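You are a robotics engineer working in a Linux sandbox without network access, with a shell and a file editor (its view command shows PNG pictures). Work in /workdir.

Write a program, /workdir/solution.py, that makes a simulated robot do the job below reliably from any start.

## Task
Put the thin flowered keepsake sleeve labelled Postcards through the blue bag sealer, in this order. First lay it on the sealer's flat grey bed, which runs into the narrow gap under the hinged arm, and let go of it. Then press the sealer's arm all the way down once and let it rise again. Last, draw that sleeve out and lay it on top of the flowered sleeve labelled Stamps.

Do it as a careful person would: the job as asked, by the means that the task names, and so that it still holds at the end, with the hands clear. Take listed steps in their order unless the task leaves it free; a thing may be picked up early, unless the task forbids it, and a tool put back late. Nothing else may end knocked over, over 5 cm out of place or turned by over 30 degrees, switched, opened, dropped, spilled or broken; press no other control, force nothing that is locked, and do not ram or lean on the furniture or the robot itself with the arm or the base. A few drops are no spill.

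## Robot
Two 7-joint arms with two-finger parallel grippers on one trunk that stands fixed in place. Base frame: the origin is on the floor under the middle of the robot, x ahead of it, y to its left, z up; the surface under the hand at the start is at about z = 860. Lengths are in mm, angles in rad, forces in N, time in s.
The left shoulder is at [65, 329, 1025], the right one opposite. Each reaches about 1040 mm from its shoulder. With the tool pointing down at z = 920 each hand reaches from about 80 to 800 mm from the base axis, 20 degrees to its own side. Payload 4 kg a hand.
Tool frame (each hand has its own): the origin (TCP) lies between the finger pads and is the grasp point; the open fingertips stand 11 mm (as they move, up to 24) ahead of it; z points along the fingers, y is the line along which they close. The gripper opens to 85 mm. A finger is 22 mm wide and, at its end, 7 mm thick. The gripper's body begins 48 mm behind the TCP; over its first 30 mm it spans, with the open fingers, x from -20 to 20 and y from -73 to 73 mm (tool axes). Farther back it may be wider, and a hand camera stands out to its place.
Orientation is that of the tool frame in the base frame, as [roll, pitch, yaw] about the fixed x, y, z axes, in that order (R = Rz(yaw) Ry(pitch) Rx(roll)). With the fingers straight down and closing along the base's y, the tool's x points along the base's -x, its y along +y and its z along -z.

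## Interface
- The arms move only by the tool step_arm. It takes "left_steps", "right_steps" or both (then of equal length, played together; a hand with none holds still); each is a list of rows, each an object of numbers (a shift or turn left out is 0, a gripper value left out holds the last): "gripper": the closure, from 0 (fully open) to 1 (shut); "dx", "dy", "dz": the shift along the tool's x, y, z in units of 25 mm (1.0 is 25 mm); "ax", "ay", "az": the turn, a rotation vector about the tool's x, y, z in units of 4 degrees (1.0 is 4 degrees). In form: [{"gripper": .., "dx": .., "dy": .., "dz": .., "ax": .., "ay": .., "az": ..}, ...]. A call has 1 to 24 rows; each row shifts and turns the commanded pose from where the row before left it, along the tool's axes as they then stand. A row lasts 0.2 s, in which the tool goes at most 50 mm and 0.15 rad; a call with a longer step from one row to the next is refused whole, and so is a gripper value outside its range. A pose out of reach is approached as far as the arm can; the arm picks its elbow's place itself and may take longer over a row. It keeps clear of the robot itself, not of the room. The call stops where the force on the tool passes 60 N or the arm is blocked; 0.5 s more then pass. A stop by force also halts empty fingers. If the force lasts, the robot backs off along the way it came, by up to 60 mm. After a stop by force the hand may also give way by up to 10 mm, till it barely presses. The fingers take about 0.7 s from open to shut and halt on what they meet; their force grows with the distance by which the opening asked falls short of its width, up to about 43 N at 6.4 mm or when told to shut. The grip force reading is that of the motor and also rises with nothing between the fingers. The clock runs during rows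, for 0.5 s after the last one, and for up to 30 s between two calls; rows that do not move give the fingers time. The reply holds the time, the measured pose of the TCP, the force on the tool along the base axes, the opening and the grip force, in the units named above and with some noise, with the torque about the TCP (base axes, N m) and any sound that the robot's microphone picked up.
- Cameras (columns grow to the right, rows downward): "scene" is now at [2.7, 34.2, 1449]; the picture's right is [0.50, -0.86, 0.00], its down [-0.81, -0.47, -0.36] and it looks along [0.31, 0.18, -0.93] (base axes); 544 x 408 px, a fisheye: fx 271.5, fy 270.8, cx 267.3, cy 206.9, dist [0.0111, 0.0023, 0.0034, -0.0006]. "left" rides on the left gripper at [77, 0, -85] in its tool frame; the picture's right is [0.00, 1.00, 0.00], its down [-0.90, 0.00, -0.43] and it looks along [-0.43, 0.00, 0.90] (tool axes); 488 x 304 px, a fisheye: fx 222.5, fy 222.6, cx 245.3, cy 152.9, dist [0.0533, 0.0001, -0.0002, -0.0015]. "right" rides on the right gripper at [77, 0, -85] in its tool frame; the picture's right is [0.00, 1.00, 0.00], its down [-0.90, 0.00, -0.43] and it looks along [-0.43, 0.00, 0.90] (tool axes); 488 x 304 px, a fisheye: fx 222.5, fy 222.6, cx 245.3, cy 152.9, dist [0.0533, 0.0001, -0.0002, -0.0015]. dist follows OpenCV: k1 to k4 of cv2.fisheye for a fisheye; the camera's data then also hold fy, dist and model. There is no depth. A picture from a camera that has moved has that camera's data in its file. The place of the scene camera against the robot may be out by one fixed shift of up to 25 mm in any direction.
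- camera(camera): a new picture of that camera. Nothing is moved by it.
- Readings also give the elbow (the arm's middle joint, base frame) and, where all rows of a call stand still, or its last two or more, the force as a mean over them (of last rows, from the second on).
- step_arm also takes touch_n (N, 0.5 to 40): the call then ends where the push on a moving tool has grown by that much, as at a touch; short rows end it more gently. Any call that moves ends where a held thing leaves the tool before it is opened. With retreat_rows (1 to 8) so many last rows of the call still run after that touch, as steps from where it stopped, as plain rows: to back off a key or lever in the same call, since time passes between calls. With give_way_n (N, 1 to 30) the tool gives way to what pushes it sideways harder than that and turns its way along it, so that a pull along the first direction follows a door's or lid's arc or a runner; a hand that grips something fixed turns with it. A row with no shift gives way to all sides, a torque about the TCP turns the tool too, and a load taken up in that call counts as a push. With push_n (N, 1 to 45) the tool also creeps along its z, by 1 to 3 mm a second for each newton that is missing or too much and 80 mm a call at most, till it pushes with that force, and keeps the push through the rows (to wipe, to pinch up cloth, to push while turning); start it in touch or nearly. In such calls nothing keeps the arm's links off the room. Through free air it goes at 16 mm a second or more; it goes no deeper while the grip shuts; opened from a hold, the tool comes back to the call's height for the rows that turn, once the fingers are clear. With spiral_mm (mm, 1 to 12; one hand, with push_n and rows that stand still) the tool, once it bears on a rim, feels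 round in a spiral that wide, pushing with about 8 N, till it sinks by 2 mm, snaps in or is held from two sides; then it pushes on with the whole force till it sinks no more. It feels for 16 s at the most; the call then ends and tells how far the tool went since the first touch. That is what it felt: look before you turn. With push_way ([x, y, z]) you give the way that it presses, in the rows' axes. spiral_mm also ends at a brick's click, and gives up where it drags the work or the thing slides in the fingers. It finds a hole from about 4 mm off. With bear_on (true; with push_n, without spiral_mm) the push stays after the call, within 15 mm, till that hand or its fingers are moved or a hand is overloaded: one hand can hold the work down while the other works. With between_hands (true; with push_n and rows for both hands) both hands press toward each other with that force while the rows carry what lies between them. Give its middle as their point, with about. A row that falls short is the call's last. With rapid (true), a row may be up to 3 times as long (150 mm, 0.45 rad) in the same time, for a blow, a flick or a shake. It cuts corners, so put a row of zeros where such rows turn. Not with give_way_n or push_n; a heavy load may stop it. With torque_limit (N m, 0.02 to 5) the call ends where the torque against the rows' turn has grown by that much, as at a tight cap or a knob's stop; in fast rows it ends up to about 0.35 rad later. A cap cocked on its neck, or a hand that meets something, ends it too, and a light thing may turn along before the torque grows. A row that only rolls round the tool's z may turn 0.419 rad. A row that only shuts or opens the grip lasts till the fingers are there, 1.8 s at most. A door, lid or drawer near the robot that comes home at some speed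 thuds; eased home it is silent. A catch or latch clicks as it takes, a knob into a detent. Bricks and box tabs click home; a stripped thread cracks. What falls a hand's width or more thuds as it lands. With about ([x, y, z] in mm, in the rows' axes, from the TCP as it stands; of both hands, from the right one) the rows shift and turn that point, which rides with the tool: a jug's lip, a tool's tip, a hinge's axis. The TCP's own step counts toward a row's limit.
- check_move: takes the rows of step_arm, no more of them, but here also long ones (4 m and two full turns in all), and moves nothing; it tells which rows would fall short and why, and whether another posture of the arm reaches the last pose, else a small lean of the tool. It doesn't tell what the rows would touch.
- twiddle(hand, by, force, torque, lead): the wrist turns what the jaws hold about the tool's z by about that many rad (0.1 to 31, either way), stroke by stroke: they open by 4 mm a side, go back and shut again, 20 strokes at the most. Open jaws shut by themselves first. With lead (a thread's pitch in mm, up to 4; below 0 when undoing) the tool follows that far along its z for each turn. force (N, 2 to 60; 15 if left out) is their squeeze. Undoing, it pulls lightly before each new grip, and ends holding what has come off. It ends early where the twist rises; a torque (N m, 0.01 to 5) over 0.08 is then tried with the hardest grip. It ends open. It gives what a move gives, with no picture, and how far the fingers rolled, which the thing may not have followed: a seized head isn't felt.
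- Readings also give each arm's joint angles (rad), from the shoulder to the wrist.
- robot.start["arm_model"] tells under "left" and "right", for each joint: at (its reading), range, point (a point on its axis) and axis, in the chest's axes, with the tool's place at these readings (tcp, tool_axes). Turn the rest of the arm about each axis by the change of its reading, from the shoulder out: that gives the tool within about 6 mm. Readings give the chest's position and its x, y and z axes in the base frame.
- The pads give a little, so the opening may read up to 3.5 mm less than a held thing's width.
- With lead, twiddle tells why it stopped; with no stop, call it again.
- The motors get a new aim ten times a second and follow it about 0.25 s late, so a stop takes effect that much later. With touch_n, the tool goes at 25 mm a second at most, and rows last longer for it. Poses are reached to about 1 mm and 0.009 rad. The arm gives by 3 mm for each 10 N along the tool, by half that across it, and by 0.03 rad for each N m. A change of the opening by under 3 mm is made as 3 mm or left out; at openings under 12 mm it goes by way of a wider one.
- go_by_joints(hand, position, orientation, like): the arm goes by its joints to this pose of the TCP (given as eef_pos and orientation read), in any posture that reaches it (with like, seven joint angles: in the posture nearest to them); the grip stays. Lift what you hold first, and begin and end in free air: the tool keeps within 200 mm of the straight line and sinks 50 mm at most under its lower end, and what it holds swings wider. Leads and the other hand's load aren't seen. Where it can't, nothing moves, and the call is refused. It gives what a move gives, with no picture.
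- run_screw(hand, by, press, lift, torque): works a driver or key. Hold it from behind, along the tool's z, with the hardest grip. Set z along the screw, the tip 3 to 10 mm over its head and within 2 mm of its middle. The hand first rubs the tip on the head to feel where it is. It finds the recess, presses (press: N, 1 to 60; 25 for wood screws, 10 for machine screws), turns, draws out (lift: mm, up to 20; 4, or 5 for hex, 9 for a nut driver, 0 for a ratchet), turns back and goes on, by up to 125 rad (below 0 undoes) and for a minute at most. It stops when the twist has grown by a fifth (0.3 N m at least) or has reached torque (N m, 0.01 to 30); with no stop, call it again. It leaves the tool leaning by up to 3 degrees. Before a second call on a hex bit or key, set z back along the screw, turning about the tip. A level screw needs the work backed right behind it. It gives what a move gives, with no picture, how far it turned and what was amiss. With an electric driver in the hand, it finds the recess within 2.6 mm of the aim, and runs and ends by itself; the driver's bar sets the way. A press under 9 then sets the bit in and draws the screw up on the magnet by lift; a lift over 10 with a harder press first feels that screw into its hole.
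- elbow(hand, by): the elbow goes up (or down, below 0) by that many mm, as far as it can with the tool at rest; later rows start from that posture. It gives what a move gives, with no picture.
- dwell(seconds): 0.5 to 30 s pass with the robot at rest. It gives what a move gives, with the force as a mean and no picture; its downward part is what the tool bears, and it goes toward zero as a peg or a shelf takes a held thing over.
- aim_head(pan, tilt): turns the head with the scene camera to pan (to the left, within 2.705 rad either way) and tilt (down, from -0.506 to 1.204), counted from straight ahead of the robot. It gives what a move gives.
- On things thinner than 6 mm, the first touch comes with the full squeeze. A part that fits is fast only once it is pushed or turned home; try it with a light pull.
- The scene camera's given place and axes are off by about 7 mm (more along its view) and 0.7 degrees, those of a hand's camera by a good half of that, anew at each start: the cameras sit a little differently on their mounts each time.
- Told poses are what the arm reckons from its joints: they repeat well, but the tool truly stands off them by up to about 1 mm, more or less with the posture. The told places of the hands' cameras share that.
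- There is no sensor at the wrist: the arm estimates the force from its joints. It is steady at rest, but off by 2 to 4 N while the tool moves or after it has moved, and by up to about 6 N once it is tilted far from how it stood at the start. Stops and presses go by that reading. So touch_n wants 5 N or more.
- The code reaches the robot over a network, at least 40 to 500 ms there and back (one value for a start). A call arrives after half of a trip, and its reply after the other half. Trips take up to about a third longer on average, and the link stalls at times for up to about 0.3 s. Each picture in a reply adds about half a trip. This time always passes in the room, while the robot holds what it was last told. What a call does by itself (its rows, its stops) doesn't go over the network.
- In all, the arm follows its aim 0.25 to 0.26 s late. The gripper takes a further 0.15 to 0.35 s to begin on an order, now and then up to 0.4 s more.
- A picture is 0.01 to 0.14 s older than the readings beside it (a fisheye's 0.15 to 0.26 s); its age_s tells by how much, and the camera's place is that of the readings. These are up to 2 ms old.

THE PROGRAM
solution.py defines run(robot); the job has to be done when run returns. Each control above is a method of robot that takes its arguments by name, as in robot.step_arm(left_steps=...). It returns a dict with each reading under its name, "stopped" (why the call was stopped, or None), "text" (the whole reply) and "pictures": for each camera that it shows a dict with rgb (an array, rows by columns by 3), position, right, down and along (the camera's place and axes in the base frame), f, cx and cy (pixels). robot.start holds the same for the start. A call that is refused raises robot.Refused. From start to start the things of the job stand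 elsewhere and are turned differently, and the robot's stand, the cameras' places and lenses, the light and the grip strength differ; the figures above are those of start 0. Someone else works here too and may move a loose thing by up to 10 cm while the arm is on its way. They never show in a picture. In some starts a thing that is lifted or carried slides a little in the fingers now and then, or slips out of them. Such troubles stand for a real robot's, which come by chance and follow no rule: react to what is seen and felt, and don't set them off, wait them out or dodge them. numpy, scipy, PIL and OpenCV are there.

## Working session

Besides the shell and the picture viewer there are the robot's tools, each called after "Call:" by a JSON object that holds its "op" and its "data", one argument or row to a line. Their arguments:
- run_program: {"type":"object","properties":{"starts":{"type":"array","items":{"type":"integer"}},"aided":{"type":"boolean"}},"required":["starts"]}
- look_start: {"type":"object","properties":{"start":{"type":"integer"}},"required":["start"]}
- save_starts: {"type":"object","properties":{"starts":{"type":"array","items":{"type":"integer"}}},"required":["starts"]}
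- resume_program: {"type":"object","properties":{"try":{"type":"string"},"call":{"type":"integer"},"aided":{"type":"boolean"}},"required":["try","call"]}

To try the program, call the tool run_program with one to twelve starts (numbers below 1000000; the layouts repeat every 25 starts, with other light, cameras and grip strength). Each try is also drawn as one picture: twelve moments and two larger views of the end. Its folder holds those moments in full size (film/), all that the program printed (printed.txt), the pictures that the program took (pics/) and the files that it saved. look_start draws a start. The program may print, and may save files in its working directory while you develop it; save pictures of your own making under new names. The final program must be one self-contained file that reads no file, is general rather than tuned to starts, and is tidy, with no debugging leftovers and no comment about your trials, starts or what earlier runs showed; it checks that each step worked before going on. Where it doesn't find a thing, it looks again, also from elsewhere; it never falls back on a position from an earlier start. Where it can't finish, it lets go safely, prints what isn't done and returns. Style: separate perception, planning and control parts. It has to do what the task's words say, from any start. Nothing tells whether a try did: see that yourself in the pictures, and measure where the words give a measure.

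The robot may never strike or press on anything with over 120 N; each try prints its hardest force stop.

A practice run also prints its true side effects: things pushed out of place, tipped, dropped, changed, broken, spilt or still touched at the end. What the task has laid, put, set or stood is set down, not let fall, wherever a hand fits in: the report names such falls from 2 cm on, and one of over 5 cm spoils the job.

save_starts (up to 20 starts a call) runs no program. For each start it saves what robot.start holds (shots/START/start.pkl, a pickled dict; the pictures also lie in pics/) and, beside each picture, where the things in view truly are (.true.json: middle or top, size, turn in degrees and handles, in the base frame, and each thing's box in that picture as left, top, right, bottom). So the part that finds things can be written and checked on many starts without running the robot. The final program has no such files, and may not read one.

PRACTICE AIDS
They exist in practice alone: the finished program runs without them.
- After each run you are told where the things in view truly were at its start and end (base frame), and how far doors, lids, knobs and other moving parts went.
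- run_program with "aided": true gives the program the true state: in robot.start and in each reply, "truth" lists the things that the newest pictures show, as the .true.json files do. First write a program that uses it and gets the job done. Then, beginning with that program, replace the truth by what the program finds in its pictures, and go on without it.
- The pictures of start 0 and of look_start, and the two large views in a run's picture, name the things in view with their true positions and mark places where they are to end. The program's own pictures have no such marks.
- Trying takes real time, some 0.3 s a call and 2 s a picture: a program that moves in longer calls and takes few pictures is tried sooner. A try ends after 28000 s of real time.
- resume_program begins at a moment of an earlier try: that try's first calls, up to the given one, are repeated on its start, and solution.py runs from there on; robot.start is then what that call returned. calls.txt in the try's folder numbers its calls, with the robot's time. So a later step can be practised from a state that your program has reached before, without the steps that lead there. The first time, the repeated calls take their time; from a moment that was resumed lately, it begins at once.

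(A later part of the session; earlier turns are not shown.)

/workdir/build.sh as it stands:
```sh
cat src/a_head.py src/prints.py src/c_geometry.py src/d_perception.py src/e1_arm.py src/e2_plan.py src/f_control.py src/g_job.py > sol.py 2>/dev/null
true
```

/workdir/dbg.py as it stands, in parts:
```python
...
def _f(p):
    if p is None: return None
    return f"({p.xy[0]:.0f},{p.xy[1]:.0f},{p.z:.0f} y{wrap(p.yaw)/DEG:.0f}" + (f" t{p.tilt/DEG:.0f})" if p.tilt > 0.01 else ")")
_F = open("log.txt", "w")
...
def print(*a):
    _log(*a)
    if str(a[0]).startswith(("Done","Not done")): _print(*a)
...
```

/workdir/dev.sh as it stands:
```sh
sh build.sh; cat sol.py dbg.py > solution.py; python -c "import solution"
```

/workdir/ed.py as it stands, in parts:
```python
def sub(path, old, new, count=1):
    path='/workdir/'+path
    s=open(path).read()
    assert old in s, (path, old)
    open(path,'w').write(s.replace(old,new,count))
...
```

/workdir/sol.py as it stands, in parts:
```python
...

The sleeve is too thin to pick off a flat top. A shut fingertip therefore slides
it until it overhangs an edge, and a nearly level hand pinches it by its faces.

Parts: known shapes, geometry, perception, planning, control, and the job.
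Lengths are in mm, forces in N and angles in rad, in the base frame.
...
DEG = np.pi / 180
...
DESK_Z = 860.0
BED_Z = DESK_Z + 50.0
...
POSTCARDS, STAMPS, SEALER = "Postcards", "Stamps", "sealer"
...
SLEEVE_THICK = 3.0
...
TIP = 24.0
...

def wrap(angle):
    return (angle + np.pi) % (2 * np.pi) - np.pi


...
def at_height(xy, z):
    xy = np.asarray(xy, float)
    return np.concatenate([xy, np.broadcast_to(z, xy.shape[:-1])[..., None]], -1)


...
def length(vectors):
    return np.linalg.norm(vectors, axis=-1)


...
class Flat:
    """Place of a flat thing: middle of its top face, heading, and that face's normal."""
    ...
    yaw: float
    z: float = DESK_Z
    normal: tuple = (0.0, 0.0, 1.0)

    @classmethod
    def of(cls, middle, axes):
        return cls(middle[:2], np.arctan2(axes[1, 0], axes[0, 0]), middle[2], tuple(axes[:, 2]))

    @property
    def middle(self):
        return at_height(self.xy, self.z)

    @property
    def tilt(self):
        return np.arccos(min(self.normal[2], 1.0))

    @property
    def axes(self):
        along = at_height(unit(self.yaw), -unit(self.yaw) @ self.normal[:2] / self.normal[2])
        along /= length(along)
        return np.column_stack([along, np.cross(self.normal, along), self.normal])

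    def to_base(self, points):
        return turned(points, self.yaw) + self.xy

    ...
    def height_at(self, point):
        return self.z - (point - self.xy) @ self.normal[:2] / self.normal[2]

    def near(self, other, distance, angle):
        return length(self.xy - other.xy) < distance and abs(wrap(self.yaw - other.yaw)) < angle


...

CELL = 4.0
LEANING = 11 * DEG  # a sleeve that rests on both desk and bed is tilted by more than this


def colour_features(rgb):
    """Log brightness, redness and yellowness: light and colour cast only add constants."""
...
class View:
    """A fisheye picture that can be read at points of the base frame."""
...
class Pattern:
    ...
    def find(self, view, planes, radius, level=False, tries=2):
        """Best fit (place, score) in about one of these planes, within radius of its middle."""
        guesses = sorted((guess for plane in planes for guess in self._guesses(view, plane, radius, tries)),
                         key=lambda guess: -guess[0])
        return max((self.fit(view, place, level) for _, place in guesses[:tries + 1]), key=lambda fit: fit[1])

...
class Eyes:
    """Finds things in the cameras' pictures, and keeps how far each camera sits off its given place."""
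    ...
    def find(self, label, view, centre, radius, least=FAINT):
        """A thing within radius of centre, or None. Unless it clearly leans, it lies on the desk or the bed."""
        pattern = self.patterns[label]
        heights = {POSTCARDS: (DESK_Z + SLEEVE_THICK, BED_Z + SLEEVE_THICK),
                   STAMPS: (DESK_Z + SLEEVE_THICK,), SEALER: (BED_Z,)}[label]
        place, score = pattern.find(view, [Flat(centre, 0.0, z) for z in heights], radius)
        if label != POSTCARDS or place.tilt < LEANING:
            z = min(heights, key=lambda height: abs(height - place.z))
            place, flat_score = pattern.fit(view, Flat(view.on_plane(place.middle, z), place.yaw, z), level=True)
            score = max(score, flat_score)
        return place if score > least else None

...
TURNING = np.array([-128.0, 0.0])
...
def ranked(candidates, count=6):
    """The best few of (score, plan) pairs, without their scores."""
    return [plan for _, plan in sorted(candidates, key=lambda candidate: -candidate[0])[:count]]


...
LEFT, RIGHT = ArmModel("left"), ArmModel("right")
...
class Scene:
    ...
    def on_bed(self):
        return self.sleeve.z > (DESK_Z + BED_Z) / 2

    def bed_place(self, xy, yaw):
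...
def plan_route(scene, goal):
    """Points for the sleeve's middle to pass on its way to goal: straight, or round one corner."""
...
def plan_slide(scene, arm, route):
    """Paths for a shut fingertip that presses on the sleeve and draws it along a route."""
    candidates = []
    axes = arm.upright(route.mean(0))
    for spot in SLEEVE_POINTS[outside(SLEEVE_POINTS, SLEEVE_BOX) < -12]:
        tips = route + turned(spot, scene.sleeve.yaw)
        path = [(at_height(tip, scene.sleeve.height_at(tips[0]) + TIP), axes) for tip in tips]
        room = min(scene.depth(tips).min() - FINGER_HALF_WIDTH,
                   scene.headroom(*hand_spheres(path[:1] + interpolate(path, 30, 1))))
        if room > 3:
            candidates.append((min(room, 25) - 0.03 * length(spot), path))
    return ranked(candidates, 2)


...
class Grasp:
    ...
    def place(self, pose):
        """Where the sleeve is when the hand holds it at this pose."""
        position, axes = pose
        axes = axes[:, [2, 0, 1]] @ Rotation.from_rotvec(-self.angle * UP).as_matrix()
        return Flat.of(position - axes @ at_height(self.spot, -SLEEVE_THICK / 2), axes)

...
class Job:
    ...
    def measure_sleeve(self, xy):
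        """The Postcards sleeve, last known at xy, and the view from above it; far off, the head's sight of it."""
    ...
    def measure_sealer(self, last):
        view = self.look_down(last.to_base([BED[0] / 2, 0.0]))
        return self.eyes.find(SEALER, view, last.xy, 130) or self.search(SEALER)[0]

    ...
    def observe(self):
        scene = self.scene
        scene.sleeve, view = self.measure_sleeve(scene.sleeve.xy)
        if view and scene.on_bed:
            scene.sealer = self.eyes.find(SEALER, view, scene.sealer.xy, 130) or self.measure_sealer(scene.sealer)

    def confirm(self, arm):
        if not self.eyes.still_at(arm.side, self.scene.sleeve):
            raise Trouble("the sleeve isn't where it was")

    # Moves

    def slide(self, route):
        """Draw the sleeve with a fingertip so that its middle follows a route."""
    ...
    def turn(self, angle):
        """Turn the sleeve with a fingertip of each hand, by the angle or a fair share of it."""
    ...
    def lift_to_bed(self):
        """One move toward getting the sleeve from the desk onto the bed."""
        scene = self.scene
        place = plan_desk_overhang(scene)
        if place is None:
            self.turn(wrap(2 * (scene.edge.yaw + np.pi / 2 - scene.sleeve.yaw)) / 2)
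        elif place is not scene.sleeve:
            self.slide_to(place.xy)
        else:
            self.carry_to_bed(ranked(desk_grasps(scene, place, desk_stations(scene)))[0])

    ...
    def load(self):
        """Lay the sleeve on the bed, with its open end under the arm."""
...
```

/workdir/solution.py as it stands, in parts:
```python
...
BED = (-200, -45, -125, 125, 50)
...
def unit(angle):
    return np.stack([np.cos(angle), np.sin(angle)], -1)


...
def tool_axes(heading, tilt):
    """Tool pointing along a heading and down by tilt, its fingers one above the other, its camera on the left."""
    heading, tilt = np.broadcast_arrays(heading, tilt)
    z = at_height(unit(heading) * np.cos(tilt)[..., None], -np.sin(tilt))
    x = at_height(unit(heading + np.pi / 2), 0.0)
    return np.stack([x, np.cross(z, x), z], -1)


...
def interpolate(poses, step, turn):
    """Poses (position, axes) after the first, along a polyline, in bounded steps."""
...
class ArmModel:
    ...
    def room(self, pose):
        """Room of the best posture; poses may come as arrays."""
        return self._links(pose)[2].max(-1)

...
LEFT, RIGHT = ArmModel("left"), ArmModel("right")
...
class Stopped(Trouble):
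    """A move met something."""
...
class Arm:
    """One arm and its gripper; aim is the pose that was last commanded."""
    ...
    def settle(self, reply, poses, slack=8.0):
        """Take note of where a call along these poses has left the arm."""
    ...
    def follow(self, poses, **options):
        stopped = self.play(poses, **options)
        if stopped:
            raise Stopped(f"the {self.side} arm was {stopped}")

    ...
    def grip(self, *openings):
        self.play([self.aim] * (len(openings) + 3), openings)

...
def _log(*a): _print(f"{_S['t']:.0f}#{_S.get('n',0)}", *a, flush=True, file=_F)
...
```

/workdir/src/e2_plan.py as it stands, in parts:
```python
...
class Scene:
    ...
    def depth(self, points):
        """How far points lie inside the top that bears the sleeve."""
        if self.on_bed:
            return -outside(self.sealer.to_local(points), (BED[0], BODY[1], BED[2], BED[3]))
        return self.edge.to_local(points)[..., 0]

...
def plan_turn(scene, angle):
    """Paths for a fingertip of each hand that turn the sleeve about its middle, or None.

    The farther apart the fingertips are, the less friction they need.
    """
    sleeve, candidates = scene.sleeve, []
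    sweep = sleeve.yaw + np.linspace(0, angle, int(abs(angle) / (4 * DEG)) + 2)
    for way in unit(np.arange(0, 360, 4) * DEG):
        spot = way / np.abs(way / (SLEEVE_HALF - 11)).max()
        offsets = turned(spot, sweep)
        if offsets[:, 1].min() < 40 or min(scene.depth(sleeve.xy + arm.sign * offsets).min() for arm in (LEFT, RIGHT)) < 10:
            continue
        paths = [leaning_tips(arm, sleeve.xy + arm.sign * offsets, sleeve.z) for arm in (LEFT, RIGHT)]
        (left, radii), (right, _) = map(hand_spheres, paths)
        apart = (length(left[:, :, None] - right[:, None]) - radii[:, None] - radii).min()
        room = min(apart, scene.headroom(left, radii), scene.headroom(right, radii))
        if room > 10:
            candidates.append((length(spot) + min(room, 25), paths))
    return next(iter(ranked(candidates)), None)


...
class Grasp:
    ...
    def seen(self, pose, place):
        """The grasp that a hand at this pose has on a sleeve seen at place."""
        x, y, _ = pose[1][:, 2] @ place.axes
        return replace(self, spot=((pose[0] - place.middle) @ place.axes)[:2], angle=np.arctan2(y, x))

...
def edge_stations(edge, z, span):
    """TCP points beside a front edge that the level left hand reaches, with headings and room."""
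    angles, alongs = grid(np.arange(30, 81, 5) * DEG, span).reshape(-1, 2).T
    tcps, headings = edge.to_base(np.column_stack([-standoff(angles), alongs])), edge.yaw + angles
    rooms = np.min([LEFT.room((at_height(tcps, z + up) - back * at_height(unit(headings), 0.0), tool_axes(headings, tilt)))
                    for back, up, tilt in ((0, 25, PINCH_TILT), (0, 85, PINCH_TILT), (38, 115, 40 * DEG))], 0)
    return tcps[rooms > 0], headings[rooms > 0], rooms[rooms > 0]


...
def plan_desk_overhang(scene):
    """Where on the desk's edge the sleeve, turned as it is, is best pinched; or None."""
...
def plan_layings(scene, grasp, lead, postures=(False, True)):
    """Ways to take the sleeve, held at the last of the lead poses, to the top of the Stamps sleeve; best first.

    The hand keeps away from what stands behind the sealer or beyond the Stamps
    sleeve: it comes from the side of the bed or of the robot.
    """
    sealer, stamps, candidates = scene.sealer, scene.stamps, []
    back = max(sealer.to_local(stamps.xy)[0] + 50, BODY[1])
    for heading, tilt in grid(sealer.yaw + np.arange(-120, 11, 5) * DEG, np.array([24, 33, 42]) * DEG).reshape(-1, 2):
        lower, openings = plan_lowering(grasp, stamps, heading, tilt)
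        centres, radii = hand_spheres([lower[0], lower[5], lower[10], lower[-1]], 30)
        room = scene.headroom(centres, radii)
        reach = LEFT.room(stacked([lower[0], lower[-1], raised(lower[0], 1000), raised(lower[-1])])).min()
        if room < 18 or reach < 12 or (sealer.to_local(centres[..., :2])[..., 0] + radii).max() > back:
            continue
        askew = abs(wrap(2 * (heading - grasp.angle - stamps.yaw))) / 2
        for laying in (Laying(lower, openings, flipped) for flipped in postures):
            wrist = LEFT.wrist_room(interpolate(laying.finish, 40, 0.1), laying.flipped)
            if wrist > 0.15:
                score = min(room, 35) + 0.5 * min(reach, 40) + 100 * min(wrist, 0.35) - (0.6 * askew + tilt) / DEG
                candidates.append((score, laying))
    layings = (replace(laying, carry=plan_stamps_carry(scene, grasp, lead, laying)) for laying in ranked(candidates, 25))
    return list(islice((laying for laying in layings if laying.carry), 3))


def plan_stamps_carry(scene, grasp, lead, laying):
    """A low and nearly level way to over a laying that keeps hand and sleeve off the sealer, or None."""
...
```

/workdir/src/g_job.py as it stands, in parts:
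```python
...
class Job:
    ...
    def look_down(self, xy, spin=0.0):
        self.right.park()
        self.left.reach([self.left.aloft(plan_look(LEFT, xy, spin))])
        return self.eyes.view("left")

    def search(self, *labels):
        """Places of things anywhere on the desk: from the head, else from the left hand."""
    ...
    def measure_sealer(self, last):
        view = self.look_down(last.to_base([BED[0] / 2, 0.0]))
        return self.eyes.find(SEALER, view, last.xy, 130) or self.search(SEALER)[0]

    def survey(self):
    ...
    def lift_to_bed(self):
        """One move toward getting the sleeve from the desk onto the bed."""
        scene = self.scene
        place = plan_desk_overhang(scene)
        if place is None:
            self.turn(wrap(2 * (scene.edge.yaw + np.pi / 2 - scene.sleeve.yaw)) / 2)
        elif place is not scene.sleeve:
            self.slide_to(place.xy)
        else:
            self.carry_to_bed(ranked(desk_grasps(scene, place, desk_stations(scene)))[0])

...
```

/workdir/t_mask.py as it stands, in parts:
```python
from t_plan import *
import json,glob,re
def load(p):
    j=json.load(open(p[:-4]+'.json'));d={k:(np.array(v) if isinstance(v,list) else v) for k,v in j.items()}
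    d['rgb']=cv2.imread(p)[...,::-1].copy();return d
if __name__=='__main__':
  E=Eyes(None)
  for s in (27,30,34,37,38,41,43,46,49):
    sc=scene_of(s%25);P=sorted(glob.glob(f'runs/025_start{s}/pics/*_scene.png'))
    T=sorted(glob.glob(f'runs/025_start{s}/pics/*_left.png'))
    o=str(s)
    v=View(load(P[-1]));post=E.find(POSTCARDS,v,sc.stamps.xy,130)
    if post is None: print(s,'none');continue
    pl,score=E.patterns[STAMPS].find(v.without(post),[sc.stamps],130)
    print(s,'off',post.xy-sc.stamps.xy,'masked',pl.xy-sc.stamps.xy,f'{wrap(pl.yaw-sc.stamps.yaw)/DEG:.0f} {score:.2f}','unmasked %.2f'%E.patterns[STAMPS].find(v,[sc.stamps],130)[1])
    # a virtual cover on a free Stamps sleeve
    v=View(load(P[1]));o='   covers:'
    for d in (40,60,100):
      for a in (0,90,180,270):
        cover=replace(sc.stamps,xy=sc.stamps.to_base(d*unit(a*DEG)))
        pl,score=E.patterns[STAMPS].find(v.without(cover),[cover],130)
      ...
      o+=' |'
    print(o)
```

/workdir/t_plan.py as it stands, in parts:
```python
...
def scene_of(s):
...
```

```bash
cd /workdir && cat ed.py && cp -r src keep/v2src 2>/dev/null; python - <<'E'
from ed import *
sub('src/a_head.py','''The sleeve is too thin to pick off a flat top. A shut fingertip therefore slides
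it until it overhangs an edge, and a nearly level hand pinches it by its faces.
''','''The sleeve is too thin to pick off a flat top. A shut fingertip therefore slides
it until it overhangs an edge, and a nearly level hand pinches it by its faces.
On the bed, a fingertip of each hand turns it until its open end faces the gap.
''')
sub('src/c_geometry.py','''def wrap(angle):''','''LEANING = 11 * DEG  # a sleeve that rests on both desk and bed is tilted by more than this


def wrap(angle):''')
sub('src/d_perception.py','''CELL = 4.0
LEANING = 11 * DEG  # a sleeve that rests on both desk and bed is tilted by more than this
''','''CELL = 4.0
''')
sub('src/c_geometry.py','''    @property
    def tilt(self):
        return np.arccos(min(self.normal[2], 1.0))
''','''    @property
    def leans(self):
        return self.normal[2] < np.cos(LEANING)
''')
sub('src/d_perception.py','''place.tilt < LEANING:''','''not place.leans:''')
sub('src/e2_plan.py','''        return self.sleeve.z > (DESK_Z + BED_Z) / 2
''','''        return self.sleeve.z > (DESK_Z + BED_Z) / 2 and not self.sleeve.leans
''')
sub('src/e2_plan.py','''        path = [(at_height(tip, scene.sleeve.height_at(tips[0]) + TIP), axes) for tip in tips]
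''','''        z = scene.sleeve.height_at(tips[0])
        path = [(at_height(tip, z + TIP), axes) for tip in tips]
''')
sub('src/e2_plan.py','''            candidates.append((min(room, 25) - 0.03 * length(spot), path))
    return ranked(candidates, 2)
''','''            candidates.append((min(room, 25) - 0.03 * length(spot) - z, path))
    return ranked(candidates, 2)


def plan_levelling(scene):
    """For a sleeve that leans on the bed: its place under the fingertip, and a route that brings it flat.

    It is tipped onto the bed if enough of it lies over that, else drawn down its slope.
    """
    sleeve = scene.sleeve
    tipped = replace(scene, sleeve=Flat(sleeve.xy, sleeve.yaw, BED_Z + SLEEVE_THICK))
    route = plan_route(tipped, scene.sealer.to_base(TURNING))
    if plan_slide(tipped, LEFT, route):
        return tipped.sleeve, route
    return sleeve, sleeve.xy + np.outer([0, 45], sleeve.normal[:2]) / length(sleeve.normal[:2])
''')
sub('src/g_job.py','''        scene.sleeve, view = self.measure_sleeve(scene.sleeve.xy)
        if view and scene.on_bed:
            scene.sealer = self.eyes.find(SEALER, view, scene.sealer.xy, 130) or self.measure_sealer(scene.sealer)
''','''        scene.sleeve, view = self.measure_sleeve(scene.sleeve.xy)
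        if view is None:
            return
        sealer = self.eyes.find(SEALER, view, scene.sealer.xy, 130)
        if sealer and scene.on_bed:
            scene.sealer = sealer
        elif not (sealer and sealer.near(scene.sealer, 15, 4 * DEG)):
            scene.sealer = self.measure_sealer(scene.sealer)
''')
sub('src/g_job.py','''        if place is None:
            self.turn(wrap(2''','''        if scene.sleeve.leans:
            scene.sleeve, route = plan_levelling(scene)
            self.slide(route)
        elif place is None:
            self.turn(wrap(2''')
sub('dbg.py','''(f" t{p.tilt/DEG:.0f})" if p.tilt > 0.01 else ")")''','''(f" t{np.arccos(p.normal[2])/DEG:.0f})" if p.normal[2] < 0.9999 else ")")''')
E
grep -n "\.tilt" src/*.py; sh build.sh; awk 'length>120{print FILENAME":"FNR": "length}' src/*.py; python -m pyflakes sol.py 2>&1 | head
cat > t_seal.py <<'E'
from t_mask import *
E=Eyes(None)
for d in sorted(glob.glob('runs/027_start*')):
    s=int(d.split('start')[1]);sc=scene_of(s%25);o=f'{s} '
    for p in sorted(glob.glob(d+'/pics/*_left.png'))[1:12]:
        v=View(load(p))
        if v.axes[2,2]>-0.8 or v.position[2]<1150: continue
        post=E.find(POSTCARDS,v,sc.sleeve.xy,130)
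        if post is None or post.z>880: continue
        se=E.find(SEALER,v,sc.sealer.xy,130)
        o+=' | '+('None' if se is None else '%.0f %.0f %.1f'%(*(se.xy-sc.sealer.xy),wrap(se.yaw-sc.sealer.yaw)/DEG))
    print(o,flush=True)
E
python t_seal.py
```

```text
def sub(path, old, new, count=1):
    path='/workdir/'+path
    s=open(path).read()
    assert old in s, (path, old)
    open(path,'w').write(s.replace(old,new,count))
def between(path, a, b, new):
    path='/workdir/'+path
    s=open(path).read(); i=s.index(a); j=s.index(b,i) if b else len(s)
    open(path,'w').write(s[:i]+new+s[j:])
src/e2_plan.py:160: 124
src/e2_plan.py:229: 123
src/e2_plan.py:380: 121
python3.13: No module named pyflakes
30  | None | 4 -2 -0.5 | 3 -0 -0.5 | 2 0 -0.6 | 2 0 -0.7 | 3 -2 -0.4 | 0 1 0.4
31  | None | 1 2 -0.4 | -2 2 -0.4 | -2 -1 -0.2 | -1 -1 -0.3 | 1 1 -0.6 | -3 3 0.6
32  | None | 1 -4 -0.9 | 4 -7 -0.6 | 4 -6 -0.5 | 1 -4 -1.0 | -4 -4 -0.1
33  | None | -2 -4 -0.4 | -0 -7 -0.7 | 1 -8 -0.8 | 1 -8 -0.8 | -3 -5 -0.4 | None
35  | None | 1 1 0.0 | 0 2 0.1 | 0 2 0.0 | 1 2 0.0 | -0 4 0.6
36  | None | -7 -1 0.3 | -4 -6 -0.2 | -1 -4 0.0 | -2 -4 -0.1 | -8 -1 0.3 | -6 -1 0.3
38  | None | 5 -1 0.5 | 10 -7 -0.4 | 11 -8 -0.5 | 6 -2 0.5 | None | None
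39  | None | -8 2 -0.2 | -7 -2 -0.7 | -5 -4 -0.3 | -5 -4 -0.4 | -8 -23 179.9 | None
42  | None | -7 3 0.1 | -5 -5 -0.4 | -6 -5 -0.3 | -7 1 -0.2 | None
44  | None | -10 -5 -0.0 | -6 -6 0.2 | -4 -2 0.7 | -9 -5 0.2 | -8 -0 -0.1
46  | None | -1 -1 -0.9 | -1 0 -0.8 | -2 -3 -0.9 | -2 -3 -0.9 | -1 -1 -0.8 | -4 1 -0.2
47  | None | -3 -3 -0.8 | -1 -5 -0.8 | -4 -7 -1.0 | -4 -0 -0.7 | None
```

```bash
cd /workdir && python - <<'E'
from ed import *
sub('src/g_job.py','''        if sealer and scene.on_bed:
            scene.sealer = sealer
        elif not (sealer and sealer.near(scene.sealer, 15, 4 * DEG)):
            scene.sealer = self.measure_sealer(scene.sealer)
''','''        if not (sealer and sealer.near(scene.sealer, 20, 4 * DEG)):
            scene.sealer = self.measure_sealer(scene.sealer)
        elif scene.on_bed:
            scene.sealer = sealer
''')
sub('src/g_job.py','''        view = self.look_down(last.to_base([BED[0] / 2, 0.0]))
        return self.eyes.find(SEALER, view, last.xy, 130) or self.search(SEALER)[0]
''','''        seen = self.eyes.find(SEALER, self.look_down(last.to_base([BED[0] / 2, 0.0])), last.xy, 130)
        return seen if seen and seen.near(last, 130, 45 * DEG) else self.search(SEALER)[0]
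''')
sub('src/e2_plan.py','''        if offsets[:, 1].min() < 40 or min(scene.depth(sleeve.xy + arm.sign * offsets).min() for arm in (LEFT, RIGHT)) < 10:
''','''        if offsets[:, 1].min() < 40 or scene.depth(sleeve.xy + np.vstack([offsets, -offsets])).min() < 10:
''')
sub('src/e2_plan.py','''    rooms = np.min([LEFT.room((at_height(tcps, z + up) - back * at_height(unit(headings), 0.0), tool_axes(headings, tilt)))
''','''    rooms = np.min([LEFT.room((at_height(tcps - back * unit(headings), z + up), tool_axes(headings, tilt)))
''')
sub('src/e2_plan.py','''    layings = (replace(laying, carry=plan_stamps_carry(scene, grasp, lead, laying)) for laying in ranked(candidates, 25))
''','''    layings = (replace(best, carry=plan_stamps_carry(scene, grasp, lead, best)) for best in ranked(candidates, 25))
''')
sub('src/g_job.py','''        place = plan_desk_overhang(scene)
        if scene.sleeve.leans:
            scene.sleeve, route = plan_levelling(scene)
            self.slide(route)
        elif place is None:
''','''        if scene.sleeve.leans:
            scene.sleeve, route = plan_levelling(scene)
            self.slide(route)
            return
        place = plan_desk_overhang(scene)
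        if place is None:
''')
E
cat > drop.py <<'E'


# ---- forced drops (practice only) ----
import os as _os
_D = {"armed": None, "done": False}
def _mode(robot):
    k = int(abs(robot.start["left_eef_pos"][0] * 10 + robot.start["right_eef_pos"][1] * 10))
    return k
def _drop(arm):
    _D["done"] = True
    _log("FORCED DROP at", arm.aim[0])
    arm.grip(3.0)
    p, r = arm.aim
    rows = arm.rows([(p, r), (p - 45 * r[:, 2], r), (p - 60 * r[:, 2], r), (p - 60 * r[:, 2], r)])
    for row in rows: row["gripper"] = 0.85
    arm.settle(arm.robot.step_arm(left_steps=rows), [(p - 60 * r[:, 2], r)])
    arm.grip(0.0)
    raise Stopped("forced drop")
_move = Arm.move
def _move2(self, *poses, **k):
    if not _D["done"] and k.get("turn") == 0.07 and self.holds:
        stage = 0 if len(poses) == 1 else 1
        if stage == DROP[0]:
            P = interpolate([self.aim, *poses], 15, 0.07)
            self.follow(P[:max(1, int(len(P) * DROP[1]))])
            _drop(self)
    return _move(self, *poses, **k)
Arm.move = _move2
_run2 = run
def run(robot):
    global DROP
    DROP = DROPS[_mode(robot) % len(DROPS)]
    _log("DROP", DROP)
    _run2(robot)
DROPS = [(0, 0.35), (0, 0.55), (0, 0.75), (1, 0.35), (1, 0.5), (1, 0.65), (1, 0.85)]
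E
sh dev.sh; cat drop.py >> solution.py; python - <<'E'
import pickle
D=[(0, 0.35), (0, 0.55), (0, 0.75), (1, 0.35), (1, 0.5), (1, 0.65), (1, 0.85)]
for s in range(25):
    st=pickle.load(open(f'/workdir/shots/{s}/start.pkl','rb'))
    k=int(abs(st["left_eef_pos"][0]*10+st["right_eef_pos"][1]*10));print(s,D[k%7],end='; ')
E
python -c "import solution"; awk 'length>120{print FILENAME":"FNR": "length}' src/*.py
```

```text
0 (0, 0.35); 1 (0, 0.55); 2 (1, 0.65); 3 (1, 0.35); 4 (1, 0.85); 5 (1, 0.65); 6 (1, 0.35); 7 (0, 0.35); 8 (1, 0.65); 9 (0, 0.75); 10 (1, 0.85); 11 (1, 0.5); 12 (1, 0.5); 13 (0, 0.35); 14 (0, 0.55); 15 (1, 0.5); 16 (1, 0.85); 17 (0, 0.55); 18 (1, 0.35); 19 (1, 0.5); 20 (0, 0.35); 21 (1, 0.65); 22 (1, 0.5); 23 (0, 0.55); 24 (1, 0.35); 
```

Call:
{"op": "run_program", "data": {
  "starts": [0,1,9,3,12,2,4,15],
  "aided": true
}}

```text
start 0: the program ran to its end; ended at 438 s after 272 calls; force stops 0; side effects: none; picture: runs/029_start0/film.png
truly, at the start (base frame, mm): keepsake sleeve middle [242.0, 149.0, 861.0], turned 1.0 degrees; bag sealer bed top [440.0, 195.0, 910.0], turned 90.0 degrees; bag sealer arm middle [510.0, 201.0, 976.0], turned to -0.0 degrees (shut 0.0, open 16.0); keepsake sleeve middle [330.0, -182.0, 861.0], turned 109.0 degrees; bag sealer timer dial middle [456.0, 45.0, 884.0], turned to 0.0 degrees (shut 0.0, open 120.0); bag sealer middle [432.0, 180.0, 902.0], turned -90.0 degrees; slide viewer power switch middle [445.0, -330.0, 909.0], turned to -0.0 degrees (shut 0.0, open 40.0); slide viewer middle [540.0, -380.0, 945.0], turned -90.0 degrees; bag sealer cord middle [689.0, 187.0, 875.0]; bag sealer plug middle [788.0, 180.0, 970.0], turned -90.0 degrees; slide viewer focus dial middle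 [442.0, -415.0, 903.0], turned to 0.0 degrees (shut 0.0, open 180.0)
truly, at the end (base frame, mm): keepsake sleeve middle [328.0, -173.0, 864.0], turned -96.0 degrees; bag sealer bed top [440.0, 195.0, 910.0], turned 90.0 degrees; bag sealer arm middle [510.0, 201.0, 976.0], turned to -0.0 degrees (shut 0.0, open 16.0); keepsake sleeve middle [330.0, -182.0, 861.0], turned 109.0 degrees; photo slide middle [360.0, -550.0, 865.0], turned -90.0 degrees; photo slide middle [300.0, -550.0, 865.0], turned -90.0 degrees; photo slide middle [360.0, -610.0, 865.0], turned -90.0 degrees; slide tray middle [330.0, -610.0, 866.0], turned 90.0 degrees; photo slide middle [300.0, -610.0, 865.0], turned -90.0 degrees; slide viewer focus dial middle [442.0, -415.0, 903.0], turned to 0.0 degrees (shut 0.0, open 180.0); photo slide middle [360.0, -670.0, 865.0], turned -90.0 degrees; photo slide middle [300.0, -670.0, 865.0], turned -90.0 degrees; slide viewer power switch middle [445.0, -330.0, 909.0], turned to -0.0 degrees (shut 0.0, open 40.0); slide viewer middle [540.0, -380.0, 945.0], turned -90.0 degrees; brass bangle middle [290.0, -820.0, 866.0], turned 90.0 degrees; bag sealer middle [432.0, 180.0, 902.0], turned -90.0 degrees
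truly, parts that move: bag sealer arm turns from 0 (shut) to 16 (open) degrees: -0 at the start, -0 to 14.7 on the way, -0 at the end; bag sealer timer dial turns from 0 (shut) to 120 (open) degrees: 0 at the start, 0 to 0 on the way, 0 at the end; slide viewer power switch turns from 0 (shut) to 40 (open) degrees: -0 at the start, -0 to -0 on the way, -0 at the end; slide viewer focus dial turns from 0 (shut) to 180 (open) degrees: 0 at the start, 0 to 0 on the way, 0 at the end
Done.

start 1: the program ran to its end; ended at 137 s after 107 calls; force stops 0; side effects: sleeve is still touched; picture: runs/029_start1/film.png
truly, at the start (base frame, mm): keepsake sleeve middle [190.0, 68.0, 861.0], turned -180.0 degrees; bag sealer bed top [390.0, 95.0, 910.0], turned 90.0 degrees; bag sealer arm middle [460.0, 101.0, 976.0], turned to -0.0 degrees (shut 0.0, open 16.0); keepsake sleeve middle [306.0, -199.0, 861.0], turned 98.0 degrees; bag sealer middle [382.0, 80.0, 902.0], turned -90.0 degrees; bag sealer timer dial middle [406.0, -55.0, 884.0], turned to 0.0 degrees (shut 0.0, open 120.0); slide viewer power switch middle [395.0, -430.0, 909.0], turned to -0.0 degrees (shut 0.0, open 40.0); bag sealer cord middle [639.0, 87.0, 875.0]; small carton middle [620.0, -120.0, 1560.0], turned -89.0 degrees; bag sealer plug middle [738.0, 80.0, 970.0], turned -90.0 degrees
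truly, at the end (base frame, mm): keepsake sleeve middle [121.0, 159.0, 741.0], turned -180.0 degrees; bag sealer bed top [390.0, 95.0, 910.0], turned 90.0 degrees; bag sealer arm middle [460.0, 101.0, 976.0], turned to -0.0 degrees (shut 0.0, open 16.0); keepsake sleeve middle [306.0, -199.0, 861.0], turned 98.0 degrees; slide viewer focus dial middle [392.0, -515.0, 903.0], turned to 0.0 degrees (shut 0.0, open 180.0); slide viewer power switch middle [395.0, -430.0, 909.0], turned to -0.0 degrees (shut 0.0, open 40.0); slide viewer middle [490.0, -480.0, 945.0], turned -90.0 degrees; photo slide middle [310.0, -650.0, 865.0], turned -90.0 degrees; photo slide middle [250.0, -650.0, 865.0], turned -90.0 degrees; bag sealer timer dial middle [406.0, -55.0, 884.0], turned to 0.0 degrees (shut 0.0, open 120.0); photo slide middle [310.0, -710.0, 865.0], turned -90.0 degrees; bag sealer middle [382.0, 80.0, 902.0], turned -90.0 degrees; slide tray middle [280.0, -710.0, 866.0], turned 90.0 degrees; photo slide middle [250.0, -710.0, 865.0], turned -90.0 degrees; photo slide middle [310.0, -770.0, 865.0], turned -90.0 degrees; photo slide middle [250.0, -770.0, 865.0], turned -90.0 degrees
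truly, parts that move: bag sealer arm turns from 0 (shut) to 16 (open) degrees: -0 at the start, -0 to -0 on the way, -0 at the end; bag sealer timer dial turns from 0 (shut) to 120 (open) degrees: 0 at the start, 0 to 0 on the way, 0 at the end; slide viewer power switch turns from 0 (shut) to 40 (open) degrees: -0 at the start, -0 to -0 on the way, -0 at the end; slide viewer focus dial turns from 0 (shut) to 180 (open) degrees: 0 at the start, 0 to 0 on the way, 0 at the end
Not done: laying the sleeve on the bed; pressing the arm; laying the sleeve on the Stamps sleeve.

start 9: the program ran to its end; ended at 445 s after 273 calls; force stops 0; side effects: none; picture: runs/029_start9/film.png
truly, at the start (base frame, mm): keepsake sleeve middle [191.0, 76.0, 861.0], turned -178.0 degrees; bag sealer bed top [390.0, 195.0, 910.0], turned 90.0 degrees; bag sealer arm middle [460.0, 201.0, 976.0], turned to -0.0 degrees (shut 0.0, open 16.0); keepsake sleeve middle [256.0, -158.0, 861.0], turned 116.0 degrees; bag sealer middle [382.0, 180.0, 902.0], turned -90.0 degrees; bag sealer timer dial middle [406.0, 45.0, 884.0], turned to 0.0 degrees (shut 0.0, open 120.0)
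truly, at the end (base frame, mm): keepsake sleeve middle [256.0, -160.0, 864.0], turned -100.0 degrees; bag sealer bed top [390.0, 195.0, 910.0], turned 90.0 degrees; bag sealer arm middle [460.0, 201.0, 976.0], turned to -0.0 degrees (shut 0.0, open 16.0); keepsake sleeve middle [256.0, -158.0, 861.0], turned 116.0 degrees; photo slide middle [310.0, -550.0, 865.0], turned -90.0 degrees; slide viewer focus dial middle [392.0, -415.0, 903.0], turned to 0.0 degrees (shut 0.0, open 180.0); photo slide middle [310.0, -610.0, 865.0], turned -90.0 degrees; photo slide middle [250.0, -550.0, 865.0], turned -90.0 degrees; slide tray middle [280.0, -610.0, 866.0], turned 90.0 degrees; photo slide middle [250.0, -610.0, 865.0], turned -90.0 degrees; photo slide middle [310.0, -670.0, 865.0], turned -90.0 degrees; photo slide middle [250.0, -670.0, 865.0], turned -90.0 degrees; slide viewer middle [490.0, -380.0, 945.0], turned -90.0 degrees; slide viewer power switch middle [395.0, -330.0, 909.0], turned to -0.0 degrees (shut 0.0, open 40.0); bag sealer middle [382.0, 180.0, 902.0], turned -90.0 degrees; brass bangle middle [240.0, -820.0, 866.0], turned 90.0 degrees
truly, parts that move: bag sealer arm turns from 0 (shut) to 16 (open) degrees: -0 at the start, -0 to 14.7 on the way, -0 at the end; bag sealer timer dial turns from 0 (shut) to 120 (open) degrees: 0 at the start, 0 to 0 on the way, 0 at the end; slide viewer focus dial turns from 0 (shut) to 180 (open) degrees: 0 at the start, 0 to 0 on the way, 0 at the end; ultrasonic cleaner lid turns from 0 (shut) to 100 (open) degrees: -0 at the start, -0 to -0 on the way, -0 at the end; slide viewer power switch turns from 0 (shut) to 40 (open) degrees: -0 at the start, -0 to -0 on the way, -0 at the end
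Done.

start 3: the program ran to its end; ended at 459 s after 347 calls; force stops 0; side effects: none; picture: runs/029_start3/film.png
truly, at the start (base frame, mm): keepsake sleeve middle [200.0, 136.0, 861.0], turned -173.0 degrees; bag sealer bed top [390.0, 95.0, 910.0], turned 90.0 degrees; bag sealer arm middle [460.0, 101.0, 976.0], turned to -0.0 degrees (shut 0.0, open 16.0); keepsake sleeve middle [334.0, -272.0, 861.0], turned 76.0 degrees; bag sealer timer dial middle [406.0, -55.0, 884.0], turned to 0.0 degrees (shut 0.0, open 120.0); bag sealer middle [382.0, 80.0, 902.0], turned -90.0 degrees; slide viewer power switch middle [395.0, -430.0, 909.0], turned to -0.0 degrees (shut 0.0, open 40.0); slide viewer middle [490.0, -480.0, 945.0], turned -90.0 degrees; bag sealer plug middle [738.0, 80.0, 970.0], turned -90.0 degrees; bag sealer cord middle [639.0, 86.0, 875.0]; slide viewer focus dial middle [392.0, -515.0, 903.0], turned to 0.0 degrees (shut 0.0, open 180.0)
truly, at the end (base frame, mm): keepsake sleeve middle [334.0, -275.0, 864.0], turned -105.0 degrees; bag sealer bed top [390.0, 95.0, 910.0], turned 90.0 degrees; bag sealer arm middle [460.0, 101.0, 976.0], turned to -0.0 degrees (shut 0.0, open 16.0); keepsake sleeve middle [334.0, -272.0, 861.0], turned 76.0 degrees; slide viewer focus dial middle [392.0, -515.0, 903.0], turned to 0.0 degrees (shut 0.0, open 180.0); slide viewer power switch middle [395.0, -430.0, 909.0], turned to -0.0 degrees (shut 0.0, open 40.0); slide viewer middle [490.0, -480.0, 945.0], turned -90.0 degrees; photo slide middle [310.0, -650.0, 865.0], turned -90.0 degrees; photo slide middle [250.0, -650.0, 865.0], turned -90.0 degrees; photo slide middle [310.0, -710.0, 865.0], turned -90.0 degrees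; slide tray middle [280.0, -710.0, 866.0], turned 90.0 degrees; photo slide middle [250.0, -710.0, 865.0], turned -90.0 degrees; photo slide middle [310.0, -770.0, 865.0], turned -90.0 degrees; photo slide middle [250.0, -770.0, 865.0], turned -90.0 degrees; slide viewer plug middle [738.0, -600.0, 970.0], turned -90.0 degrees; bag sealer middle [383.0, 80.0, 902.0], turned -90.0 degrees
truly, parts that move: bag sealer arm turns from 0 (shut) to 16 (open) degrees: -0 at the start, -0 to 14.6 on the way, -0 at the end; bag sealer timer dial turns from 0 (shut) to 120 (open) degrees: 0 at the start, 0 to 0 on the way, 0 at the end; slide viewer power switch turns from 0 (shut) to 40 (open) degrees: -0 at the start, -0 to -0 on the way, -0 at the end; slide viewer focus dial turns from 0 (shut) to 180 (open) degrees: 0 at the start, 0 to 0 on the way, 0 at the end
Done.

start 12: the program ran to its end; ended at 1193 s after 928 calls; force stops 0; side effects: sleeve doesn't lie flat; picture: runs/029_start12/film.png
truly, at the start (base frame, mm): keepsake sleeve middle [240.0, 167.0, 861.0], turned -180.0 degrees; bag sealer bed top [440.0, 195.0, 910.0], turned 90.0 degrees; bag sealer arm middle [510.0, 201.0, 976.0], turned to -0.0 degrees (shut 0.0, open 16.0); keepsake sleeve middle [359.0, -125.0, 861.0], turned -112.0 degrees; bag sealer timer dial middle [456.0, 45.0, 884.0], turned to 0.0 degrees (shut 0.0, open 120.0); bag sealer middle [432.0, 180.0, 902.0], turned -90.0 degrees; slide viewer power switch middle [445.0, -330.0, 909.0], turned to -0.0 degrees (shut 0.0, open 40.0); slide viewer middle [540.0, -380.0, 945.0], turned -90.0 degrees; slide viewer focus dial middle [442.0, -415.0, 903.0], turned to 0.0 degrees (shut 0.0, open 180.0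); bag sealer cord middle [689.0, 186.0, 875.0]
truly, at the end (base frame, mm): keepsake sleeve middle [354.0, 33.0, 892.0], turned -90.0 degrees; bag sealer bed top [440.0, 195.0, 910.0], turned 90.0 degrees; bag sealer arm middle [510.0, 201.0, 976.0], turned to -0.0 degrees (shut 0.0, open 16.0); keepsake sleeve middle [359.0, -127.0, 861.0], turned -111.0 degrees; photo slide middle [360.0, -550.0, 865.0], turned -90.0 degrees; photo slide middle [300.0, -550.0, 865.0], turned -90.0 degrees; photo slide middle [360.0, -610.0, 865.0], turned -90.0 degrees; slide tray middle [330.0, -610.0, 866.0], turned 90.0 degrees; photo slide middle [300.0, -610.0, 865.0], turned -90.0 degrees; slide viewer focus dial middle [442.0, -415.0, 903.0], turned to 0.0 degrees (shut 0.0, open 180.0); photo slide middle [360.0, -670.0, 865.0], turned -90.0 degrees; photo slide middle [300.0, -670.0, 865.0], turned -90.0 degrees; slide viewer power switch middle [445.0, -330.0, 909.0], turned to -0.0 degrees (shut 0.0, open 40.0); slide viewer middle [540.0, -380.0, 945.0], turned -90.0 degrees; brass bangle middle [290.0, -820.0, 866.0], turned 90.0 degrees; bag sealer middle [433.0, 180.0, 902.0], turned -90.0 degrees
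truly, parts that move: bag sealer arm turns from 0 (shut) to 16 (open) degrees: -0 at the start, -0 to 14.7 on the way, -0 at the end; bag sealer timer dial turns from 0 (shut) to 120 (open) degrees: 0 at the start, 0 to 0.6 on the way, 0 at the end; slide viewer power switch turns from 0 (shut) to 40 (open) degrees: -0 at the start, -0 to -0 on the way, -0 at the end; slide viewer focus dial turns from 0 (shut) to 180 (open) degrees: 0 at the start, 0 to 0 on the way, 0 at the end
Not done: laying the sleeve on the Stamps sleeve.

start 2: the program ran to its end; ended at 453 s after 323 calls; force stops 0; side effects: none; picture: runs/029_start2/film.png
truly, at the start (base frame, mm): keepsake sleeve middle [190.0, 117.0, 861.0], turned -180.0 degrees; bag sealer bed top [390.0, 145.0, 910.0], turned 90.0 degrees; bag sealer arm middle [460.0, 151.0, 976.0], turned to -0.0 degrees (shut 0.0, open 16.0); keepsake sleeve middle [393.0, -226.0, 861.0], turned 101.0 degrees; bag sealer middle [382.0, 130.0, 902.0], turned -90.0 degrees; bag sealer timer dial middle [406.0, -5.0, 884.0], turned to 0.0 degrees (shut 0.0, open 120.0); slide viewer power switch middle [395.0, -380.0, 909.0], turned to -0.0 degrees (shut 0.0, open 40.0); bag sealer cord middle [639.0, 136.0, 875.0]; small carton middle [620.0, -70.0, 1560.0], turned -89.0 degrees; slide viewer middle [490.0, -430.0, 945.0], turned -90.0 degrees; bag sealer plug middle [738.0, 130.0, 970.0], turned -90.0 degrees
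truly, at the end (base frame, mm): keepsake sleeve middle [389.0, -239.0, 864.0], turned -85.0 degrees; bag sealer bed top [390.0, 145.0, 910.0], turned 90.0 degrees; bag sealer arm middle [460.0, 151.0, 976.0], turned to -0.0 degrees (shut 0.0, open 16.0); keepsake sleeve middle [393.0, -226.0, 861.0], turned 101.0 degrees; slide viewer focus dial middle [392.0, -465.0, 903.0], turned to 0.0 degrees (shut 0.0, open 180.0); photo slide middle [310.0, -600.0, 865.0], turned -90.0 degrees; photo slide middle [250.0, -600.0, 865.0], turned -90.0 degrees; slide viewer power switch middle [395.0, -380.0, 909.0], turned to -0.0 degrees (shut 0.0, open 40.0); slide viewer middle [490.0, -430.0, 945.0], turned -90.0 degrees; photo slide middle [310.0, -660.0, 865.0], turned -90.0 degrees; slide tray middle [280.0, -660.0, 866.0], turned 90.0 degrees; photo slide middle [250.0, -660.0, 865.0], turned -90.0 degrees; photo slide middle [310.0, -720.0, 865.0], turned -90.0 degrees; photo slide middle [250.0, -720.0, 865.0], turned -90.0 degrees; bag sealer middle [383.0, 130.0, 902.0], turned -90.0 degrees; brass bangle middle [240.0, -870.0, 866.0], turned 90.0 degrees
truly, parts that move: bag sealer arm turns from 0 (shut) to 16 (open) degrees: -0 at the start, -0 to 14.6 on the way, -0 at the end; bag sealer timer dial turns from 0 (shut) to 120 (open) degrees: 0 at the start, 0 to 0 on the way, 0 at the end; slide viewer power switch turns from 0 (shut) to 40 (open) degrees: -0 at the start, -0 to -0 on the way, -0 at the end; slide viewer focus dial turns from 0 (shut) to 180 (open) degrees: 0 at the start, 0 to 0 on the way, 0 at the end
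Done.

start 4: the program ran to its end; ended at 469 s after 303 calls; force stops 0; side effects: sleeve was dropped, not set down; picture: runs/029_start4/film.png
truly, at the start (base frame, mm): keepsake sleeve middle [250.0, 151.0, 861.0], turned -9.0 degrees; bag sealer bed top [440.0, 145.0, 910.0], turned 90.0 degrees; bag sealer arm middle [510.0, 151.0, 976.0], turned to -0.0 degrees (shut 0.0, open 16.0); keepsake sleeve middle [279.0, -354.0, 861.0], turned 40.0 degrees; bag sealer middle [432.0, 130.0, 902.0], turned -90.0 degrees; bag sealer timer dial middle [456.0, -5.0, 884.0], turned to 0.0 degrees (shut 0.0, open 120.0); bag sealer cord middle [689.0, 136.0, 875.0]; bag sealer plug middle [788.0, 130.0, 970.0], turned -90.0 degrees; slide viewer power switch middle [445.0, -380.0, 909.0], turned to -0.0 degrees (shut 0.0, open 40.0)
truly, at the end (base frame, mm): keepsake sleeve middle [276.0, -351.0, 864.0], turned -102.0 degrees; bag sealer bed top [440.0, 145.0, 910.0], turned 90.0 degrees; bag sealer arm middle [510.0, 151.0, 976.0], turned to -0.0 degrees (shut 0.0, open 16.0); keepsake sleeve middle [279.0, -354.0, 861.0], turned 40.0 degrees; slide viewer focus dial middle [442.0, -465.0, 903.0], turned to 0.0 degrees (shut 0.0, open 180.0); photo slide middle [360.0, -600.0, 865.0], turned -90.0 degrees; photo slide middle [300.0, -600.0, 865.0], turned -90.0 degrees; slide tray middle [330.0, -660.0, 866.0], turned 90.0 degrees; photo slide middle [360.0, -660.0, 865.0], turned -90.0 degrees; photo slide middle [300.0, -660.0, 865.0], turned -90.0 degrees; slide viewer power switch middle [445.0, -380.0, 909.0], turned to -0.0 degrees (shut 0.0, open 40.0); photo slide middle [360.0, -720.0, 865.0], turned -90.0 degrees; photo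 slide middle [300.0, -720.0, 865.0], turned -90.0 degrees; slide viewer middle [540.0, -430.0, 945.0], turned -90.0 degrees; bag sealer middle [433.0, 130.0, 902.0], turned -90.0 degrees; brass bangle middle [290.0, -870.0, 866.0], turned 90.0 degrees
truly, parts that move: bag sealer arm turns from 0 (shut) to 16 (open) degrees: -0 at the start, -0 to 14.7 on the way, -0 at the end; bag sealer timer dial turns from 0 (shut) to 120 (open) degrees: 0 at the start, 0 to 0 on the way, 0 at the end; slide viewer power switch turns from 0 (shut) to 40 (open) degrees: -0 at the start, -0 to -0 on the way, -0 at the end; slide viewer focus dial turns from 0 (shut) to 180 (open) degrees: 0 at the start, 0 to 0 on the way, 0 at the end; safe three key slides from 0 (shut) to 3 (open) mm: -0 at the start, -0 to -0 on the way, -0 at the end
Done.

start 15: the program ran to its end; ended at 357 s after 245 calls; force stops 0; side effects: sleeve was dropped, not set down; picture: runs/029_start15/film.png
truly, at the start (base frame, mm): keepsake sleeve middle [305.0, 132.0, 861.0], turned -5.0 degrees; bag sealer bed top [490.0, 145.0, 910.0], turned 90.0 degrees; bag sealer arm middle [560.0, 151.0, 976.0], turned to -0.0 degrees (shut 0.0, open 16.0); keepsake sleeve middle [535.0, -143.0, 861.0], turned 78.0 degrees; bag sealer timer dial middle [506.0, -5.0, 884.0], turned to 0.0 degrees (shut 0.0, open 120.0); bag sealer middle [482.0, 130.0, 902.0], turned -90.0 degrees; slide viewer power switch middle [495.0, -380.0, 909.0], turned to -0.0 degrees (shut 0.0, open 40.0)
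truly, at the end (base frame, mm): keepsake sleeve middle [537.0, -143.0, 864.0], turned -108.0 degrees; bag sealer bed top [490.0, 145.0, 910.0], turned 90.0 degrees; bag sealer arm middle [560.0, 151.0, 976.0], turned to -0.0 degrees (shut 0.0, open 16.0); keepsake sleeve middle [535.0, -143.0, 861.0], turned 78.0 degrees; photo slide middle [350.0, -600.0, 865.0], turned -90.0 degrees; photo slide middle [410.0, -600.0, 865.0], turned -90.0 degrees; slide viewer focus dial middle [492.0, -465.0, 903.0], turned to 0.0 degrees (shut 0.0, open 180.0); photo slide middle [350.0, -660.0, 865.0], turned -90.0 degrees; slide tray middle [380.0, -660.0, 866.0], turned 90.0 degrees; photo slide middle [410.0, -660.0, 865.0], turned -90.0 degrees; slide viewer power switch middle [495.0, -380.0, 909.0], turned to -0.0 degrees (shut 0.0, open 40.0); photo slide middle [350.0, -720.0, 865.0], turned -90.0 degrees; photo slide middle [410.0, -720.0, 865.0], turned -90.0 degrees; slide viewer middle [590.0, -430.0, 945.0], turned -90.0 degrees; brass bangle middle [340.0, -870.0, 866.0], turned 90.0 degrees; bag sealer middle [483.0, 130.0, 902.0], turned -90.0 degrees
truly, parts that move: bag sealer arm turns from 0 (shut) to 16 (open) degrees: -0 at the start, -0 to 14.7 on the way, -0 at the end; bag sealer timer dial turns from 0 (shut) to 120 (open) degrees: 0 at the start, 0 to 0.4 on the way, 0.4 at the end; slide viewer power switch turns from 0 (shut) to 40 (open) degrees: -0 at the start, -0 to -0 on the way, -0 at the end; slide viewer focus dial turns from 0 (shut) to 180 (open) degrees: 0 at the start, 0 to 0 on the way, 0 at the end; safe three key slides from 0 (shut) to 3 (open) mm: -0 at the start, -0 to -0 on the way, -0 at the end
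Done.
```

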